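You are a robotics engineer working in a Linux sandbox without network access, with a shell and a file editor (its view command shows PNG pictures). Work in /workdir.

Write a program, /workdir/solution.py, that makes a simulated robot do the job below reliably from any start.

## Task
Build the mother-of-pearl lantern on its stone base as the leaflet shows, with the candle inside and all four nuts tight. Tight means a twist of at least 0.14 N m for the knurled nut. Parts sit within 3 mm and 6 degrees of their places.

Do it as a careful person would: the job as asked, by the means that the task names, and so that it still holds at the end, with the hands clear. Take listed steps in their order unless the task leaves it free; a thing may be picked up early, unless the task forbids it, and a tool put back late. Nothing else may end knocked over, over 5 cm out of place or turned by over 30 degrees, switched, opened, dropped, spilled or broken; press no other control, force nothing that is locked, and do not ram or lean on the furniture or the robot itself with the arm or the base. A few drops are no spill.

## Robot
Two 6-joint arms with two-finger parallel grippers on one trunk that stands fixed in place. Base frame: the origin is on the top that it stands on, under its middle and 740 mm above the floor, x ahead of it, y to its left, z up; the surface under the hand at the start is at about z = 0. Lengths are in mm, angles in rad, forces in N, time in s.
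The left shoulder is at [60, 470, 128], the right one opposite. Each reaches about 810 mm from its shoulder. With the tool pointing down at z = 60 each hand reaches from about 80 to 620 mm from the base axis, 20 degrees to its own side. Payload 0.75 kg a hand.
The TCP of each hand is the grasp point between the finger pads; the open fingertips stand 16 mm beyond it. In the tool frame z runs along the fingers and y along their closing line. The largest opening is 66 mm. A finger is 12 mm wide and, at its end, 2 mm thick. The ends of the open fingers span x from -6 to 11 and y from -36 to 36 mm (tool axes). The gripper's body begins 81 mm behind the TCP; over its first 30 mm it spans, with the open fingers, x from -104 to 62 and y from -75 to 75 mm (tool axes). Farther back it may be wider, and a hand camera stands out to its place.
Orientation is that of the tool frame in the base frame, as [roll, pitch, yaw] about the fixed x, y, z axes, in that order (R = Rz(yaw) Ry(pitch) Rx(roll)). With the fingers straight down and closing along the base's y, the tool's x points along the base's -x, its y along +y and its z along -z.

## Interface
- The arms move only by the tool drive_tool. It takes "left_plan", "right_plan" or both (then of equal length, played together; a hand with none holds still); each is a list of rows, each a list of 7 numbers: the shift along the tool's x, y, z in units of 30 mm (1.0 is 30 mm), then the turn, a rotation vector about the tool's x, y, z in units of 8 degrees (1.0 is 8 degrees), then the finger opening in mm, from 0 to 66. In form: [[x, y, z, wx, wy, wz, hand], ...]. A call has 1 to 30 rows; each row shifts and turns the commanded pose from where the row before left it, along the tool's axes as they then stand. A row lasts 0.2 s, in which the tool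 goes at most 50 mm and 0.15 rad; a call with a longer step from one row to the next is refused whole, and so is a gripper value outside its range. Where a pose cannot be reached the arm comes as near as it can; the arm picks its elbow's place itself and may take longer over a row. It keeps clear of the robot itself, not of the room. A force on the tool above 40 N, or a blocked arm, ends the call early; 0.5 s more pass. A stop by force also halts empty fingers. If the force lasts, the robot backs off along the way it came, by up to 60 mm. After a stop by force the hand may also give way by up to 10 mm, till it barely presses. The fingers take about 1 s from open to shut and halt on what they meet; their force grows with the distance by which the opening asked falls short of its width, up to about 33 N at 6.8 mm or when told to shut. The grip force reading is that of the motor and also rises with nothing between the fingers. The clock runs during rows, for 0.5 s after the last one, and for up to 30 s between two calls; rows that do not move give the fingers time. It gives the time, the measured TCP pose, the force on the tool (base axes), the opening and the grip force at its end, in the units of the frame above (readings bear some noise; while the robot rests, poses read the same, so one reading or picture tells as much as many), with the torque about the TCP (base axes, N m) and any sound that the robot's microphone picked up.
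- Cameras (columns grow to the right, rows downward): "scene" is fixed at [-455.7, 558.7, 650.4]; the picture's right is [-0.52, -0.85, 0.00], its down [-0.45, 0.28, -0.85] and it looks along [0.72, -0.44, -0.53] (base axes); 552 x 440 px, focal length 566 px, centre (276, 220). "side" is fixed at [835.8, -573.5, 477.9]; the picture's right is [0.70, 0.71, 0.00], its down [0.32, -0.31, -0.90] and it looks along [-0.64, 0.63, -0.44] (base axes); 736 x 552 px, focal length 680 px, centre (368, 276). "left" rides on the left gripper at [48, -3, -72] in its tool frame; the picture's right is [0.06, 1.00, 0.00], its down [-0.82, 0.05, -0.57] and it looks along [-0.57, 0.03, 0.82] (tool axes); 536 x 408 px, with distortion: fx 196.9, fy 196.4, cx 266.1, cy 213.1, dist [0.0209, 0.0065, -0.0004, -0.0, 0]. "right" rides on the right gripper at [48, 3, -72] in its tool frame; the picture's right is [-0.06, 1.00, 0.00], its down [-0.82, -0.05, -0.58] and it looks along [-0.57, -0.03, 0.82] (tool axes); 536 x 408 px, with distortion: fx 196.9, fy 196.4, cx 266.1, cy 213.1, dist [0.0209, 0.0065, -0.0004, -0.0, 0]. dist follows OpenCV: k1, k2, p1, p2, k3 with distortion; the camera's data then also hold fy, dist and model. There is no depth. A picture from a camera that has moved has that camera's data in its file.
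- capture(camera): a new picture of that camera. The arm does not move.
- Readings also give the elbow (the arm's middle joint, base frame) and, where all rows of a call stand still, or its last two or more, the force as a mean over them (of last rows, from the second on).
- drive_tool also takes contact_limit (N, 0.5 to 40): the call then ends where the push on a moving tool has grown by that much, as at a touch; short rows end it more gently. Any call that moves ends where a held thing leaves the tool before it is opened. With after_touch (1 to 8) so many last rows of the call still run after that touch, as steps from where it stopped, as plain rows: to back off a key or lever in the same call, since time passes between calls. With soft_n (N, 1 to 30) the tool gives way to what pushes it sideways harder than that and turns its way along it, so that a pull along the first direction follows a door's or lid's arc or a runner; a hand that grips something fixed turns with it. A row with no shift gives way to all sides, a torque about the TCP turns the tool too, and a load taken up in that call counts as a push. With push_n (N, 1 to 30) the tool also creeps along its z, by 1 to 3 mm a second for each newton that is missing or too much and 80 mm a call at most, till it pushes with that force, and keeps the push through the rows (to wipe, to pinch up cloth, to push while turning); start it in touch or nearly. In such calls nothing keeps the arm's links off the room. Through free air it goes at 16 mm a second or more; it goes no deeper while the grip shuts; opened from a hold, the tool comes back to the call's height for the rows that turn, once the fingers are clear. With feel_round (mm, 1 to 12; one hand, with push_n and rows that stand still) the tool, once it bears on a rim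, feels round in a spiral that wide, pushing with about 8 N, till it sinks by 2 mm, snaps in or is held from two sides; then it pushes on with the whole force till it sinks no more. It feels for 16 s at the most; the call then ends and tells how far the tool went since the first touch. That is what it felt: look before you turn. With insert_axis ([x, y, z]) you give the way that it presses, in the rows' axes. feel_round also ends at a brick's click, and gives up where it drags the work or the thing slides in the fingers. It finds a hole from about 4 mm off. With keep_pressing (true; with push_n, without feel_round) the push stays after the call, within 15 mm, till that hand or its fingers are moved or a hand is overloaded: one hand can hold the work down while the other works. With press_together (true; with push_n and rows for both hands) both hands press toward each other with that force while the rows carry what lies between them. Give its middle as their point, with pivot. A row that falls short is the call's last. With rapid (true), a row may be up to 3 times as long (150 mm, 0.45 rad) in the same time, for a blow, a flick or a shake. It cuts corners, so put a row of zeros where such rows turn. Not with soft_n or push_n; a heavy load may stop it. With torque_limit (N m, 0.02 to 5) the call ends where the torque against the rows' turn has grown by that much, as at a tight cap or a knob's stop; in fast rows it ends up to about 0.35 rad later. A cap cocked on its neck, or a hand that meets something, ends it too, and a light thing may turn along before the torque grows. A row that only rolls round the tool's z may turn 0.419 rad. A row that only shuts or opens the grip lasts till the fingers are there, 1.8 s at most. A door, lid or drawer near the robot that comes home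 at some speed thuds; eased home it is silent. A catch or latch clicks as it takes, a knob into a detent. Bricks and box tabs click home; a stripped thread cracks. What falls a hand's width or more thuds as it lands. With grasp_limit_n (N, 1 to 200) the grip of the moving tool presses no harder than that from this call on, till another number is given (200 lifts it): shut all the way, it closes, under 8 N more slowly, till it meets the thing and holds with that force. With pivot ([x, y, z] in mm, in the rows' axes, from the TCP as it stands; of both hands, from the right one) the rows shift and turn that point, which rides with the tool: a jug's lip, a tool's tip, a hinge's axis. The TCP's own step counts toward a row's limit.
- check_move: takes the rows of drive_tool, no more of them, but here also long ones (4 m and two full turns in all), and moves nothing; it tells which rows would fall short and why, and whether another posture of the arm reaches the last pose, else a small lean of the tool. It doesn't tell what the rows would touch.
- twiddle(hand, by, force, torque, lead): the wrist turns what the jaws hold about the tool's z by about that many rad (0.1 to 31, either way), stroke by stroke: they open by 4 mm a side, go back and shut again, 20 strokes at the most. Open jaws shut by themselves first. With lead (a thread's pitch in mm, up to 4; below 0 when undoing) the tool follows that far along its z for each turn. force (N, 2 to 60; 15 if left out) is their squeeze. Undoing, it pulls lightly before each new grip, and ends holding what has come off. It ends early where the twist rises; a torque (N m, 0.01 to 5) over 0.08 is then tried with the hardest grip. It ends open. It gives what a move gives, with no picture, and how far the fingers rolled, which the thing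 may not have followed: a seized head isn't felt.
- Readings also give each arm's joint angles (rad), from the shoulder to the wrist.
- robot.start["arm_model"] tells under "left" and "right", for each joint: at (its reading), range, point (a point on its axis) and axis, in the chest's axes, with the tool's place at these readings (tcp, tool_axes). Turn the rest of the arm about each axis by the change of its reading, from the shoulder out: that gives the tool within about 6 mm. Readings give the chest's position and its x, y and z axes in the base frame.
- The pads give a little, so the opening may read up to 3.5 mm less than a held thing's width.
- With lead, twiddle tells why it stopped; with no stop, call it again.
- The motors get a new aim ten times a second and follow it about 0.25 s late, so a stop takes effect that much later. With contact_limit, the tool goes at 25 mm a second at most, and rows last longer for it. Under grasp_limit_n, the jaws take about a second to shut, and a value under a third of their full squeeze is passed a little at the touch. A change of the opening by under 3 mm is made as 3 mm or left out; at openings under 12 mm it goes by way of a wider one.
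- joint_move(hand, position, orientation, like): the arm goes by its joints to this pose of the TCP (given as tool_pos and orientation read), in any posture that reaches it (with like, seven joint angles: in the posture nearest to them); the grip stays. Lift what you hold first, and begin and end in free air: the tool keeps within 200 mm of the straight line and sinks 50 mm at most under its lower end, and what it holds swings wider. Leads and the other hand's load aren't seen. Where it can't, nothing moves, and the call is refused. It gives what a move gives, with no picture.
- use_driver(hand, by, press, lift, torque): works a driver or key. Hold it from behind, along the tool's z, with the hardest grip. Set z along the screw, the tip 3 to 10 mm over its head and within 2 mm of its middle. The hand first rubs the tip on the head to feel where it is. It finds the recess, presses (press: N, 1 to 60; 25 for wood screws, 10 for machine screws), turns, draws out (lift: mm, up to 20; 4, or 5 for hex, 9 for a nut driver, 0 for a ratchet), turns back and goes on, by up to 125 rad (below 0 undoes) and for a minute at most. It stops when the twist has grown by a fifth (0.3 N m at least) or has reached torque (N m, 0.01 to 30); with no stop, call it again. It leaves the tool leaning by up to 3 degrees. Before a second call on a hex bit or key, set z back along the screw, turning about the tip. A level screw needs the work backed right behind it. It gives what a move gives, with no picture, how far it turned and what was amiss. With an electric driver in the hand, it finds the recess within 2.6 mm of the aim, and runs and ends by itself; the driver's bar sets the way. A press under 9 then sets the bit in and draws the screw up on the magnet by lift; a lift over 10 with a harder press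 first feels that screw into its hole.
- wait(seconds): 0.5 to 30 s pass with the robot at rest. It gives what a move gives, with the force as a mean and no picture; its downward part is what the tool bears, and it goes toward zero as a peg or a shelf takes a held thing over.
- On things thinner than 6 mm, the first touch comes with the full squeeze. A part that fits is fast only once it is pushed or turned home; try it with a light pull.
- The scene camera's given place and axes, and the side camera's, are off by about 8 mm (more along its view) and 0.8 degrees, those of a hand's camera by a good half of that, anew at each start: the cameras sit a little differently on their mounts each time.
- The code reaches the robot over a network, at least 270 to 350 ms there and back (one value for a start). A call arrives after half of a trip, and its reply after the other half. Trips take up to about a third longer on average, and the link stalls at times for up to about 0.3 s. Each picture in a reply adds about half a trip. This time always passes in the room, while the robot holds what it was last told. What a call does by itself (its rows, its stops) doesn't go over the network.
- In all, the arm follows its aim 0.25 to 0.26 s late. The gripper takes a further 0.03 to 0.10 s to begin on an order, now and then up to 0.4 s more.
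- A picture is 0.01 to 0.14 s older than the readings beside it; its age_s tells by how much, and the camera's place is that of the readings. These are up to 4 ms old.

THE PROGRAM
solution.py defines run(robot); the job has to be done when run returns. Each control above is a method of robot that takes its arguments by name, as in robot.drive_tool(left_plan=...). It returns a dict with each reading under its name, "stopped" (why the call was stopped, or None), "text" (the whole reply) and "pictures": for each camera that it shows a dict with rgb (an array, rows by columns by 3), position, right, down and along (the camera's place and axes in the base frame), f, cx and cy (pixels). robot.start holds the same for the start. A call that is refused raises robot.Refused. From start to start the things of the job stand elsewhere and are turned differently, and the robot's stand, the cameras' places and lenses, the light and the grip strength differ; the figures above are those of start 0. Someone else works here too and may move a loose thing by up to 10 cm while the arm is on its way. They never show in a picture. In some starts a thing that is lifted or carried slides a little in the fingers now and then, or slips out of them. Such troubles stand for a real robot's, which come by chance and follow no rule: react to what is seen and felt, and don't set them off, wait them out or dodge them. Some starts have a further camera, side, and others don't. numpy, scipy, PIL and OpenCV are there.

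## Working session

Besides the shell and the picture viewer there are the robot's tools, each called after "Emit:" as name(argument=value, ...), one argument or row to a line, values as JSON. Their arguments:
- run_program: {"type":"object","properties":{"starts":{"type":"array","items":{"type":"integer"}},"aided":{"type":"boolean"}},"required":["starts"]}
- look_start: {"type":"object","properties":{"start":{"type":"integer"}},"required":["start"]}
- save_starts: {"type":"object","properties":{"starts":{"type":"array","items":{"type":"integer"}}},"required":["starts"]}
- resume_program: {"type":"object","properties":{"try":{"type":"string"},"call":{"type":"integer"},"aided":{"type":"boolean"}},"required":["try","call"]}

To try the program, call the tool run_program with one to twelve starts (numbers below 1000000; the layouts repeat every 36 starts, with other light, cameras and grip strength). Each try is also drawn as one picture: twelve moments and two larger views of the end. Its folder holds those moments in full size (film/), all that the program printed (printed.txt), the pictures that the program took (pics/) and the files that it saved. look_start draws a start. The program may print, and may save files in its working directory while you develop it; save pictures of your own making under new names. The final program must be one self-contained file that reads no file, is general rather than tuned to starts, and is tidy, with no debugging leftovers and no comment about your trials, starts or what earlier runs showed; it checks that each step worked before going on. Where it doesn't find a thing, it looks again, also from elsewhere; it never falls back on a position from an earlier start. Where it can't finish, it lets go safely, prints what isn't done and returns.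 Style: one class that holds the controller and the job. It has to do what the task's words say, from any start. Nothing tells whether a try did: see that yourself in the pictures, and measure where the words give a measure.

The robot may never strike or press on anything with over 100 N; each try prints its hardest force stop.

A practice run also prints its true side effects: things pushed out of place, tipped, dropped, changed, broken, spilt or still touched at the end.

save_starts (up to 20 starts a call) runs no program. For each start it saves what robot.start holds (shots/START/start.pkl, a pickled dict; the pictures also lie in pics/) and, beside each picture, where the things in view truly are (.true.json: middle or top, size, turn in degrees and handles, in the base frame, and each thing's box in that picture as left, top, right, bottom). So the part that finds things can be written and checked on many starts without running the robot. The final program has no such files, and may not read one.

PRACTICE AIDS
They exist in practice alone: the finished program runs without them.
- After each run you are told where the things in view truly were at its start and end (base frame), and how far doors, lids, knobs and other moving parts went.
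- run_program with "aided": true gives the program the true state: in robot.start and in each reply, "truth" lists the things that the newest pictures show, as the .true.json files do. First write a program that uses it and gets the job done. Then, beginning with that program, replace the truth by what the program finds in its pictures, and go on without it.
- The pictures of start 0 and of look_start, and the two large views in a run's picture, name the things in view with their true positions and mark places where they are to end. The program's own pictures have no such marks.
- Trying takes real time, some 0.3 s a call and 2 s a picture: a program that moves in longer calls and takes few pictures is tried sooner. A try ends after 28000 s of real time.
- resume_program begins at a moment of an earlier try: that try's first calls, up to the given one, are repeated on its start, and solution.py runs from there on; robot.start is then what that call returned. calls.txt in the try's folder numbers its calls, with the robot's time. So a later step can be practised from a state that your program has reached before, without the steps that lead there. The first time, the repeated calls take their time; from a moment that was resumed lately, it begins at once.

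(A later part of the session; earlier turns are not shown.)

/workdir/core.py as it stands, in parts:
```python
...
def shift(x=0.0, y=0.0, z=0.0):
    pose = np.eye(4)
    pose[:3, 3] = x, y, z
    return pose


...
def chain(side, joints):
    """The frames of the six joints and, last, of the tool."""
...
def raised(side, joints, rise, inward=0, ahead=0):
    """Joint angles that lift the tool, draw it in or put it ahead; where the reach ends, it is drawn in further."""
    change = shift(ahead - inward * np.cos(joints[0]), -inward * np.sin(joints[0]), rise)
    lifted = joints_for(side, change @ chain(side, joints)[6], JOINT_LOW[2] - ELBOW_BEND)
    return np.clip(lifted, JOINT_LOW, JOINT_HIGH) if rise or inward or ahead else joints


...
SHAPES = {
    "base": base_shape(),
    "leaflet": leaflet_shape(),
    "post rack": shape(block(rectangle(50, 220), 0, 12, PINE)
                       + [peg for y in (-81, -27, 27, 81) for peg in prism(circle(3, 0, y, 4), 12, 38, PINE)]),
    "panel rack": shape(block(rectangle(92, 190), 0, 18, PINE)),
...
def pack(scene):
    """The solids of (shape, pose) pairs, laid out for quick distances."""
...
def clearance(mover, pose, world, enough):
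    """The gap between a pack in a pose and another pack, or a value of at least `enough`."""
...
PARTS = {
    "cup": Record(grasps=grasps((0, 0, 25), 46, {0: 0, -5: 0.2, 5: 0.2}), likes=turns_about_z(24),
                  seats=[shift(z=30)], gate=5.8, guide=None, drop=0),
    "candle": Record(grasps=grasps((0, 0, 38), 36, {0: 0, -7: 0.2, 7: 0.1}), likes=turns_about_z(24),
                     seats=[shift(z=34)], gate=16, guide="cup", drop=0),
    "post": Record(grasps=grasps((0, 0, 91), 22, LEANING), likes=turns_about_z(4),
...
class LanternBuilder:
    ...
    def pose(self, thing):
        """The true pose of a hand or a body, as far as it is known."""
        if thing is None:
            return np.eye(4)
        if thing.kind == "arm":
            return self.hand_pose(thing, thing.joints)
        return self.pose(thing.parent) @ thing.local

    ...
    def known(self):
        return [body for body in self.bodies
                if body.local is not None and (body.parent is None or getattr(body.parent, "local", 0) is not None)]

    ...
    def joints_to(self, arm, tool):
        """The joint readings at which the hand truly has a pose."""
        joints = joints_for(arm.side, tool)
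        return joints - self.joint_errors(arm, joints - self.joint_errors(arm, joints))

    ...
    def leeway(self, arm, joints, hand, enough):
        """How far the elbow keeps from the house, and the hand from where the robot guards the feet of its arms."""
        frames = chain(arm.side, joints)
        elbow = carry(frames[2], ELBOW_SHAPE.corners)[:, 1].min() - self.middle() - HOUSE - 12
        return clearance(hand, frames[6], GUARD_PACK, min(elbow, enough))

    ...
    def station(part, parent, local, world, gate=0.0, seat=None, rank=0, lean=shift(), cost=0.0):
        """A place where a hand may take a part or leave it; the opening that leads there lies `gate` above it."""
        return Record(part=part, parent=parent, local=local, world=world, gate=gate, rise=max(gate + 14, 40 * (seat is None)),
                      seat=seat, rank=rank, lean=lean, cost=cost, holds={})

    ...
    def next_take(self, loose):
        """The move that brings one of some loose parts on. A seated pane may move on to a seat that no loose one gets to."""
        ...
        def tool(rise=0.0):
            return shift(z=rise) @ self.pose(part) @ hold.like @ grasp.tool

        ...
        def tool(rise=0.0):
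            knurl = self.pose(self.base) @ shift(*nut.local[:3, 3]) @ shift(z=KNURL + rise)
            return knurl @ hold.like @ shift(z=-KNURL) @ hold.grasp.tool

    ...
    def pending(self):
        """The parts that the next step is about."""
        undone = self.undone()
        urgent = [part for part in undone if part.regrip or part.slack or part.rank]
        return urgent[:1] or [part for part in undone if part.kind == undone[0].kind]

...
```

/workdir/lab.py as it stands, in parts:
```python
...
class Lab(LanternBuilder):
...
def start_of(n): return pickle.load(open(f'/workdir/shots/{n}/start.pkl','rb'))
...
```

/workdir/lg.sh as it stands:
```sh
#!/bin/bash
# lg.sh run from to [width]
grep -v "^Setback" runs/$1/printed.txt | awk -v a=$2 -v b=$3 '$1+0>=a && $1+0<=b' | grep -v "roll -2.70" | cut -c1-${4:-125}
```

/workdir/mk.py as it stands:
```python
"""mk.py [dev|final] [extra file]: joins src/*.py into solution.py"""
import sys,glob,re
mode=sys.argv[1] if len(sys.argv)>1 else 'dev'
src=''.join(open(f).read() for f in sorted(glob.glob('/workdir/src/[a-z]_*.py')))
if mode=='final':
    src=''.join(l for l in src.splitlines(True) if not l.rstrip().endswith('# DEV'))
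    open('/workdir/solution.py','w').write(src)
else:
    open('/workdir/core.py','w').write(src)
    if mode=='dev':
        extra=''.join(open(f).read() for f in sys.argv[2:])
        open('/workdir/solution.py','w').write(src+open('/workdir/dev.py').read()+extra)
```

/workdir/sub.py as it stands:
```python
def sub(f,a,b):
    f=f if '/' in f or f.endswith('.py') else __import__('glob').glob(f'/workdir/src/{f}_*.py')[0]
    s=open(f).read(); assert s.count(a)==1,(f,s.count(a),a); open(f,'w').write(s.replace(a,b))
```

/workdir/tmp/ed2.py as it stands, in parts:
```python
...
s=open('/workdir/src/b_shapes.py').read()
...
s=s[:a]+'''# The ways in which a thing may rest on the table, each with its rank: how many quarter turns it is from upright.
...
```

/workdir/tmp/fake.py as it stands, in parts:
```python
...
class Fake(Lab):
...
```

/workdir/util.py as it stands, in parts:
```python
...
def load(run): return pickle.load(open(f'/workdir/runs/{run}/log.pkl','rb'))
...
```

```bash
cd /workdir && cat tmp/fakeA.txt tmp/fakeB.txt | sed 's/cup //; s/candl/c/; s/post/P/g; s/panel/N/g; s/pane/n/g; s/frame/F/; s/cowl/C/g; s/nut/u/g; s/-0/0/g' | cut -c1-260
```

```text
009_start1 [330. -99.] ok moves 54 rows 3605 49s
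   u 1L0* u 2R0* 1L0* cup 1R0 cR0 PR12 PR24 PR36 PL36 NL36d44 NL36* NR-6d6 NL36* NR-6d6 NL36* NR-6d6 nR12 nR12 nR12 nR24 FR0 u 4R0 u 1R0 u 2R0 u 3R0 CL0* CR0
009_start10 [326.   0.] ok moves 46 rows 3103 31s
   1L0 cL0 PL12 PL12 PL24 PL12* PR12 NL-6d6 NL0d10 NL12 NL0* NR0d10 nR12 nR12 nR12 nR36 FR0 u 1R0 u 3L0 u 4R0 u 2R0* u 2L0 CL12
009_start12 [326. 101.] the right hand has no free way moves 32 rows 2090 19s
   1L0 cL0 PL12 PL12 PL12 PL12 NL-6d6 NL-6d6 NL-6d6 NL-6d6 nR24 nL12 nR36 nR12* nL36
009_start15 [333.   1.] ok moves 44 rows 2978 30s
   u 4R-24* 1L0 cL0 PL12 PL24 PL24 PR24 NL-6d6 NL0d10 NL12 NL0* NR0d10 nR12 nR12 nR24 nR36 FR0 u 1R0 u 3L0 u 4L0 u 2R0 CL12
009_start18 [331.  98.] ok moves 50 rows 3250 35s
   u 4L0* 1L0 cL0 PL12 PL12 PL12 PL12 NL-6d6 NL-6d6 NL-6d6 NL-6d6 nL24 nL36 nR36 nR12* nL36 FR24 u 4L0 u 1R0* u 1L0 u 3R0* u 3L0 u 2R0* u 2L0 CL0
009_start2 [282. -51.] ok moves 46 rows 3148 35s
   1L0 cL0 PR12 PR24 PL24 PL12* PR12 NL-6d6 NL-6d6 NL0* NR-6d6 NL0* NR-6d6 nR12 nR12 nR12 nR12 FR0 u 2R0 u 3R0 u 1L0 u 4R0 CL12
009_start23 [330.   1.] ok moves 50 rows 3248 51s
   u 1R0* u 3R-24* 1L-24* cup 1L0 cL0 PL12 PL24 PL12 PL12* PR24 NL-6d6 NL0d10 NL12 NL0* NR0d10 nR12 nR12 nR24 nR36 FR0 u 2R0 u 3L0 u 1L0 u 4R0 CL12
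009_start29 [334.  -2.] ok moves 48 rows 3260 48s
   u 4R0* 1L-24* cup 1R0 cL0 PL12 PL24 PL24 PL12* PR24 NL-6d6 NL0d10 NL12 NL0* NR0d10 nR12 nR12 nR24 nR36 FR0 u 4L0 u 3R0 u 2R0 u 1L0 CL12
009_start3 [ 334. -100.] ok moves 52 rows 3398 46s
   1L0* cup 1R0 cL0* candlR0 PR24 PR36 PL36 PL12* PR12 NR24d32 NR36d44 NL36* NR-6d6 NL36* NR-6d6 nR12 nR12 nR12 nR12 FR0 u 1R0 u 4R0 u 3R0 u 2R0 CL0* CR0
009_start5 [329.  -2.] ok moves 48 rows 3210 36s
   u 1L0* 1L0 cL0 PL12 PR24 PL12 PL12* PR12 NL-6d6 NL0d10 NL12 NL24* NR0d10 nR12 nR12 nR24 nR36 FR0 u 1L0 u 3R0 u 2R0 u 4R0* u 4L0 CL12
009_start7 [ 331. -101.] ok moves 52 rows 3568 44s
   1L0* cup 1R0 cL-7* candlR0 PR12 PR12 PR0 PR24 NL36d44 NL36* NR-6d6 NL36* NR-6d6 NL36* NR-6d6 nR12 nR12 nR12 nR12 FR0 u 2R0 u 3R0 u 4R0 u 1R0 CL0* CR0
009_start9 [325. -48.] ok moves 50 rows 3524 41s
   u 2R0* u 4L0* 1L-5 cL7 PR12 PL12 PL24 PL12* PR12 NL-6d6 NL12 NL12* NR-6d6 NL12* NR0d10 nR12 nR12 nR12 nR36 FR0 u 2R0 u 4R0 u 3R0 u 1R0 CL24
018_start36 [332.  -1.] ok moves 46 rows 3152 40s
   u 4R0* 1L0 cL0 PL12 PL24 PL24 PL12* PR24 NL-6d6 NL0d10 NL12 NL0* NR0d10 nR12 nR12 nR24 nR36 FR0 u 4R0 u 1L0 u 2R0 u 3L0 CL12
018_start39 [ 334. -100.] ok moves 52 rows 3401 42s
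   1L0* cup 1R0 cL0* candlR0 PR24 PR36 PL36 PL12* PR12 NR24d32 NR36d44 NL36* NR-6d6 NL36* NR-6d6 nR12 nR12 nR12 nR12 FR0 u 4R0 u 1R0 u 2R0 u 3R0 CL0* CR0
018_start40 [ 342. -100.] ok moves 52 rows 3558 41s
   u 2R0* 1L0* cup 1R0 cR7 PR12 PR24 PL36 PR36 NL36d44 NL36* NR-6d6 NL36* NR-6d6 NL36* NR-6d6 nR12 nR12 nR12 nR12 FR0 u 4R0 u 2R0 u 3R0 u 1R0 CL0* CR0
018_start41 [328.  -1.] ok moves 48 rows 3200 34s
   u 3L0* 1L0 cL0 PL12 PR24 PL12 PL12* PR12 NL-6d6 NL0d10 NL12 NL24* NR0d10 nR12 nR12 nR24 nR36 FR0 u 1R0 u 3L0 u 4R0 u 2R0* u 2L0 CL12
018_start42 [281. -51.] ok moves 46 rows 3109 40s
   u 1L-12* 1L0 cL0 PL12 PR24 PL24 PL12* PR12 NL-6d6 NL-6d6 NL24d32 NL0* NR-6d6 nR12 nR12 nR12 nR12 FR0 u 2R0 u 4R0 u 3R0 u 1R0 CL12
018_start44 [337.  -1.] ok moves 50 rows 3272 41s
   u 3R0* 1L0 cL7 PL12 PL24 PL24 PL12* PR24 NL24d32 NL-6d6 NL24d32 NL0* NR0d10 nR12 nR12 nR24 nR36 FR0 u 3R0 u 2R0 u 1R0* u 1L0 u 4R0* u 4L0 CL12
018_start45 [326. -49.] ok moves 50 rows 3526 43s
   u 3R0* u 4L0* 1L-5 cL7 PR12 PL12 PL24 PL12* PR12 NL-6d6 NL12 NL12* NR-6d6 NL12* NR0d10 nR12 nR12 nR12 nR36 FR0 u 3R0 u 4R0 u 1R0 u 2R0 CL24
018_start47 [277. -52.] ok moves 52 rows 3498 46s
   u 2R0* 1L-24* cup 1L0 cL0 PL12 PL24 PL12* PR12 PL12* PR12 NL-6d6 NL-6d6 NL0* NR-6d6 NL0* NR-6d6 nR12 nR12 nR12 nR12 FR0 u 4R0 u 3R0 u 2L0 u 1R0 CL12
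018_start48 [325. 100.] the right hand has no free way moves 32 rows 2084 17s
   1L0 cL0 PL12 PL12 PL12 PL12 NL-6d6 NL-6d6 NL-6d6 NL-6d6 nR24 nL12 nR36 nR12* nL36
018_start49 [332.  -2.] ok moves 48 rows 3266 41s
   u 3R0* 1L0 cL0 PL12 PL24 PL24 PL12* PR12 NL-6d6 NL0d10 NL12 NL0* NR0d10 nR12 nR12 nR24 nR36 FR0 u 3L0 u 1R0 u 2R0 u 4R0* u 4L0 CL12
018_start51 [334.   1.] ok moves 44 rows 3019 30s
   u 1R-24* 1L0 cL0 PL12 PL24 PL24 PR24 NL-6d6 NL0d10 NL12 NL0* NR0d10 nR12 nR12 nR24 nR36 FR0 u 2L0 u 3R0 u 1L0 u 4R0 CL12
018_start58 [332. -52.] ok moves 52 rows 3531 48s
   u 2R0* u 4L0* 1L5 cR0 PL12 PL24 PL12* PR12 PL12* PR12 NL-6d6 NL12 NL24* NR-6d6 NL24* NR0d10 nR12 nR12 nR12 nR12 FR0 u 2R0 u 4R0 u 1R0 u 3R0 CL24
021_start73 [331. -99.] ok moves 54 rows 3603 54s
   u 1R0* u 2L0* 1L0* cup 1R0 cR0 PR12 PR24 PR36 PL36 NL36d44 NL36* NR-6d6 NL36* NR-6d6 NL36* NR-6d6 nR12 nR12 nR12 nR24 FR0 u 4R0 u 1R0 u 2R0 u 3R0 CL0* CR0
021_start74 [283. -51.] ok moves 46 rows 3148 38s
   1L0 cL0 PR12 PR24 PL24 PL12* PR12 NL-6d6 NL-6d6 NL0* NR-6d6 NL0* NR-6d6 nR12 nR12 nR12 nR12 FR0 u 1R0 u 2R0 u 3L0 u 4R0 CL12
021_start75 [ 333. -100.] ok moves 52 rows 3424 48s
   1L0* cup 1R0 cL0* candlR0 PR24 PR36 PL36 PL12* PR12 NR24d32 NR36d44 NL36* NR-6d6 NL36* NR-6d6 nR12 nR12 nR12 nR12 FR0 u 3R0 u 2R0 u 1R0 u 4R0 CL0* CR0
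021_start79 [ 331. -100.] ok moves 52 rows 3561 45s
   1L0* cup 1R0 cL-7* candlR0 PR12 PR12 PR0 PR24 NL36d44 NL36* NR-6d6 NL36* NR-6d6 NL36* NR-6d6 nR12 nR12 nR12 nR12 FR0 u 2R0 u 1R0 u 4R0 u 3R0 CL0* CR0
021_start82 [325.  0.] ok moves 46 rows 3104 35s
   1L0 cL0 PL12 PL12 PL24 PL12* PR12 NL-6d6 NL0d10 NL12 NL0* NR0d10 nR12 nR12 nR12 nR36 FR0 u 4R0 u 3L0 u 1R0 u 2R0* u 2L0 CL12
021_start86 [332. -97.] ok moves 50 rows 3488 44s
   1L0* cup 1R0 cL0* candlR0 PR12 PR12 PR24 PL36 NR-6d6 NR24d32 NL24* NR-6d6 NL24* NR-6d6 nR12 nR12 nR12 nR36 FR0 u 3R0 u 2R0 u 1R0 u 4R0 CL0* CR0
021_start88 [334.   1.] ok moves 50 rows 3273 43s
   u 2R-24* 1L-24* cup 1L0 cL0 PL12 PL24 PL24 PL12* PR24 NL-6d6 NL0d10 NL12 NL0* NR0d10 nR12 nR12 nR24 nR36 FR0 u 4R0 u 2L0 u 3R0 u 1R0* u 1L0 CL12
021_start89 [334.  -3.] ok moves 48 rows 3207 39s
   u 2R0* 1L0 cL0 PL12 PL24 PL24 PL12* PR12 NL-6d6 NL0d10 NL24d32 NL0* NR0d10 nR12 nR12 nR12 nR36 FR0 u 4L0 u 1R0 u 2R0 u 3R0* u 3L0 CL12
021_start90 [331.  98.] ok moves 50 rows 3252 36s
   u 1L0* 1L0 cL0 PL12 PL12 PL12 PL12 NL-6d6 NL-6d6 NL-6d6 NL-6d6 nL24 nL36 nR36 nR12* nL36 FR24 u 1L0 u 2R0* u 2L0 u 4R0* u 4L0 u 3R0* u 3L0 CL0
021_start91 [331. -98.] ok moves 52 rows 3596 47s
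   1L0* cup 1R0 cL0* candlR0 PR12 PR24 PL36 PR36 NL36d44 NL36* NR-6d6 NL36* NR-6d6 NL36* NR-6d6 nR12 nR12 nR12 nR12 FR0 u 3R0 u 4R0 u 2R0 u 1R0 CL12* CR0
021_start92 [329.   1.] ok moves 46 rows 3125 34s
   u 1R24* 1L0 cL0 PR12 PL12 PL12 PR36 NL-6d6 NL0d10 NL12 NL0* NR0d10 nR12 nR12 nR24 nR36 FR0 u 2R0 u 1L0 u 3R0 u 4R0* u 4L0 CL12
021_start93 [336.  -1.] ok moves 50 rows 3314 42s
   u 3R-24* u 4R0* 1L0 cL0 PL12 PL24 PL24 PL12* PR24 NL-6d6 NL0d10 NL24d32 NL0* NR0d10 nR12 nR12 nR24 nR36 FR0 u 2R0 u 4L0 u 3R0 u 1R0* u 1L0 CL12
```

```bash
cd /workdir && python tmp/fake.py 48 2>&1 | tail -12 | cut -c1-150; ./lg.sh 018_start48 538 556 150;  python - <<'E'
import sys; sys.path[:0]=['/workdir']
from lab import *
L=Lab(start_of(0)); arm=L.arms['left']
world=pack([(SHAPES['base'],shift())]+[(SHAPES['post'],s) for s in PARTS['post'].seats]+[(SHAPES['candle'],shift(z=34))])
hand=L.hand(arm,[3,14]); seat=PARTS['panel'].seats[0]
for g in PARTS['panel'].grasps:
    print(g.tool[0,3].round(1),[round(clearance(hand,shift(z=z)@seat@g.tool,world,8),1) for z in range(0,56,4)])
E
```

```text
LEAVE pane 2 right tilt 24 [281. 100.  76.] seat 1 q [ 1.15  0.7   0.9   0.18  1.17 -0.46] cost 0.8 drop 0
TAKE pane 1 left tilt 12 [369. -33.   5.] seat None q [-1.07  0.86  0.78  0.17  1.38 -0.98] cost 3.0 drop 0
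LEAVE pane 1 left tilt 12 [369. 100.  76.] seat 3 q [-0.82  0.35  1.43 -0.15  1.21  0.8 ] cost 0.1 drop 0
TAKE pane 3 right tilt 36 [ 358. -124.    5.] seat None q [ 1.1   0.34  1.83 -0.78  0.89  1.7 ] cost 0.5 drop 0
LEAVE pane 3 right tilt 36 [325.  56.  76.] seat 2 q [ 1.29  0.75  0.88 -0.62  1.37  1.37] cost 1.7 drop 0
TAKE pane 4 right tilt 12 [ 353. -170.    5.] seat None q [ 0.88  0.26  1.82 -0.21  0.95  1.11] cost 0.2 drop 0
LEAVE pane 4 right tilt 12 [364. -78.   5.] seat None q [ 0.98  0.5   1.44 -0.21  1.12  1.18] cost 0.2 drop 0
TAKE pane 4 left tilt 36 [364. -78.   5.] seat None q [-1.23  0.89  0.84  0.61  1.18 -1.29] cost 0.3 drop 0
LEAVE pane 4 left tilt 36 [325. 144.  76.] seat 0 q [-1.14  0.09  1.92  0.71  0.97 -1.51] cost 1.1 drop 0
TAKE frame 1 right tilt 24 [ 205. -287.   14.] seat None q [ 1.32 -0.17  2.57 -0.64  0.65  1.58] cost 0.4 drop 0
018_start48 [325. 100.] the right hand has no free way moves 32 rows 2084 19s
   
 538 left (0.0 0.0 0.2 | -0.3 0.0 -0.3) share 0.70
 539 left (-0.1 0.1 0.3 | -0.3 0.2 -0.3) share 0.58
 539 TAKE frame 1 right tilt 24 [ 206. -288.   14.] seat None q [ 1.34 -0.16  2.56 -0.71  0.62  1.64] cost 0.5 drop 0
 546 take miss [ 0.4 -0.2 -0. ] [ 0.2  0.1 -0.1] share 0.53
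 547 gripped 33.2 of 35.0 33.2
 549 held (-0.7 -0.5 -0.4 | -0.2 0.1 0.0) share 0.44
 549 LEAVE frame 1 right tilt 24 [325. 102. 135.] seat 0 q [ 1.16  0.69  0.85  0.12  1.2  -0.39] cost 0.0 drop 0
 554   to 23.5: (0.1 0.2 23.2 | -0.3 0.0 -0.0) share 0.57 (0.0 0.0 0.0 | 0.0 0.0 -0.0)
 556   to 13.5: (0.0 -0.4 16.1 | -0.4 -0.2 -0.3) share 0.60 (0.0 0.0 0.0 | -0.0 0.0 0.0)
2.0 [np.float64(-5.8), np.float64(-2.7), np.float64(1.3), np.float64(4.2), np.float64(4.2), np.float64(6.2), 8, 8, 8, 8, 8, 8, 8, 8]
-2.2 [np.float64(-2.3), np.float64(1.7), np.float64(2.8), np.float64(3.2), np.float64(3.5), np.float64(4.5), np.float64(6.2), 8, 8, 8, 8, 8, 8, 8]
10.4 [np.float64(-1.0), np.float64(-1.5), np.float64(-1.3), np.float64(-1.1), np.float64(-0.6), np.float64(3.2), np.float64(5.0), np.float64(7.7), 8, 8, 8, 8, 8, 8]
13.8 [np.float64(-10.7), np.float64(-9.1), np.float64(-7.0), np.float64(-4.6), np.float64(-1.9), np.float64(-1.3), np.float64(0.2), np.float64(1.3), np.float64(4.3), np.float64(6.6), 8, 8, 8, 8]
13.6 [np.float64(-19.2), np.float64(-16.0), np.float64(-12.7), np.float64(-9.5), np.float64(-6.3), np.float64(-3.0), np.float64(-3.2), np.float64(-3.1), np.float64(-3.1), np.float64(-1.9), np.float64(1.5), np.float64(4.5), np.float64(5.9), np.float64(6.0)]
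13.3 [np.float64(-17.2), np.float64(-14.9), np.float64(-12.3), np.float64(-9.6), np.float64(-6.9), np.float64(-4.2), np.float64(-3.4), np.float64(-3.4), np.float64(-3.3), np.float64(-3.3), np.float64(-3.2), np.float64(-3.4), np.float64(-0.1), np.float64(3.5)]
```

```bash
cd /workdir && cat > tmp/dbgtravel.py <<'E'
import sys; sys.path[:0]=['/workdir','/workdir/tmp']
from fake import *
L=Fake.__new__(Fake); L.__dict__.update(pickle.load(open('/workdir/tmp/stuck%s.pkl'%sys.argv[1],'rb'))); L.verbose=True
print({b.name:L.pose(b)[:3,3].round().tolist() for b in L.known() if b.parent is None})
for a in L.arms.values(): print(a.side,a.joints.round(2),L.pose(a)[:3,3].round(),a.held and a.held.name)
arm=L.arms['right']; hand=L.hand(arm,[49])
mv=L.next_take(L.pending()); h=mv.take; L.describe(h)
T=L.pose(h.station.part)@h.like@h.grasp.tool
for z in (0,20,40,80,120,160,200):
    print(z,[round(float(L.leeway(arm,raised('right',L.joints_to(arm,T),z,i),hand,99))) for i in (0,-40,-80)])
print('now',L.leeway(arm,arm.joints,hand,99))
E
python tmp/dbgtravel.py 48
```

```text
{'base 1': [325.0, 100.0, 0.0], 'leaflet 1': [464.0, 125.0, 0.0], 'post rack 1': [210.0, 313.0, 0.0], 'panel rack 1': [336.0, 336.0, 0.0], 'pane rack 1': [361.0, -101.0, 0.0], 'frame 1': [205.0, -287.0, 14.0], 'cowl 1': [561.0, 522.0, 0.0], 'nut 1': [187.0, 145.0, 0.0], 'nut 2': [188.0, -133.0, 0.0], 'nut 3': [152.0, -45.0, 0.0], 'nut 4': [464.0, -153.0, 0.0]}
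left [ 0.   -0.39  1.79  0.    1.83  0.  ] [280. 470. 280.] None
right [ 0.78  0.43  1.38  1.09  0.95 -2.08] [360.  32. 203.] None
TAKE frame 1 right tilt 24 [ 205. -287.   14.] seat None q [ 1.03  0.14  2.17 -0.32  1.15  2.54] cost 0.8 drop 0
0 [99, 99, 99]
20 [92, 99, 99]
40 [82, 99, 99]
80 [65, 94, 99]
120 [51, 83, 99]
160 [41, 76, 99]
200 [36, 72, 99]
now 99
```

```bash
cd /workdir && python - <<'E'
from sub import sub
sub('g','''like, tool, joints[0]))''','''like, tool, joints))''')
sub('g','''chain(arm.side, joints)[3], station.world''','''chain(arm.side, joints[0])[3], station.world''')
sub('g','''            leeway = self.leeway(arm, joints, hand, 8)
''','''            leeway = min(self.leeway(arm, posture, hand, 8) for posture in joints)
''')
sub('g','''                total = roomy + (8 - room) ** 2 / 16
''','''                total = roomy + (8 - room) ** 2 / 16 + 4 * (room <= 1)
''')
sub('f','''((0, 0), (120, 0), (0, 90))''','''((0, 0), (120, 0), (0, 90), (-80, 0))''')
E
python mk.py core; (python tmp/fake.py 12 90 > tmp/fakeA.txt 2>&1 &) ; python tmp/fake.py 48 82 > tmp/fakeB.txt 2>&1; sleep 5; cat tmp/fakeA.txt tmp/fakeB.txt | sed 's/cup //; s/candl/c/; s/post/P/g; s/panel/N/g; s/pane/n/g; s/frame/F/; s/cowl/C/g; s/nut/u/g; s/-0/0/g' | cut -c1-260
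```

```text
009_start12 [326. 101.] ok moves 46 rows 3155 79s
   1L0 cL0 PL12 PL12 PL12 PL12 NL-6d6 NL-6d6 NL-6d6 NL-6d6 nR24 nL12 nR36 nR12* nL36 FR24 u 3L0 u 1L0 u 2R0* u 2L0 u 4R0* u 4L0 CL0
018_start48 [325. 100.] ok moves 46 rows 3152 77s
   1L0 cL0 PL12 PL12 PL12 PL12 NL-6d6 NL-6d6 NL-6d6 NL-6d6 nR24 nL12 nR36 nR12* nL36 FR24 u 3L0 u 1L0 u 2R0* u 2L0 u 4R0* u 4L0 CL0
021_start82 [325.  0.] ok moves 46 rows 3090 36s
   1L0 cL0 PL12 PL12 PL24 PL12* PR12 NL-6d6 NL0d10 NL12d22 NL0* NR0d10 nR12 nR12 nR12 nR36 FR0 u 4R0 u 3L0 u 1R0 u 2R0* u 2L0 CL12
```

```bash
cd /workdir && cat tmp/fakeA.txt | cut -c1-80; python mk.py dev && rm -rf tmp/src_023 && cp -r src tmp/src_023 && df -h /workdir | tail -1
```

```text
009_start12 [326. 101.] ok moves 46 rows 3155 79s
   cup 1L0 candlL0 postL12 postL12 postL12 postL12 panelL-6d6 panelL-6d6 panelL-
021_start90 [331.  98.] ok moves 50 rows 3252 38s
   nut 1L-0* cup 1L0 candlL0 postL12 postL12 postL12 postL12 panelL-6d6 panelL-6
/dev/vda        252G  8.6G   73G  11% /
```

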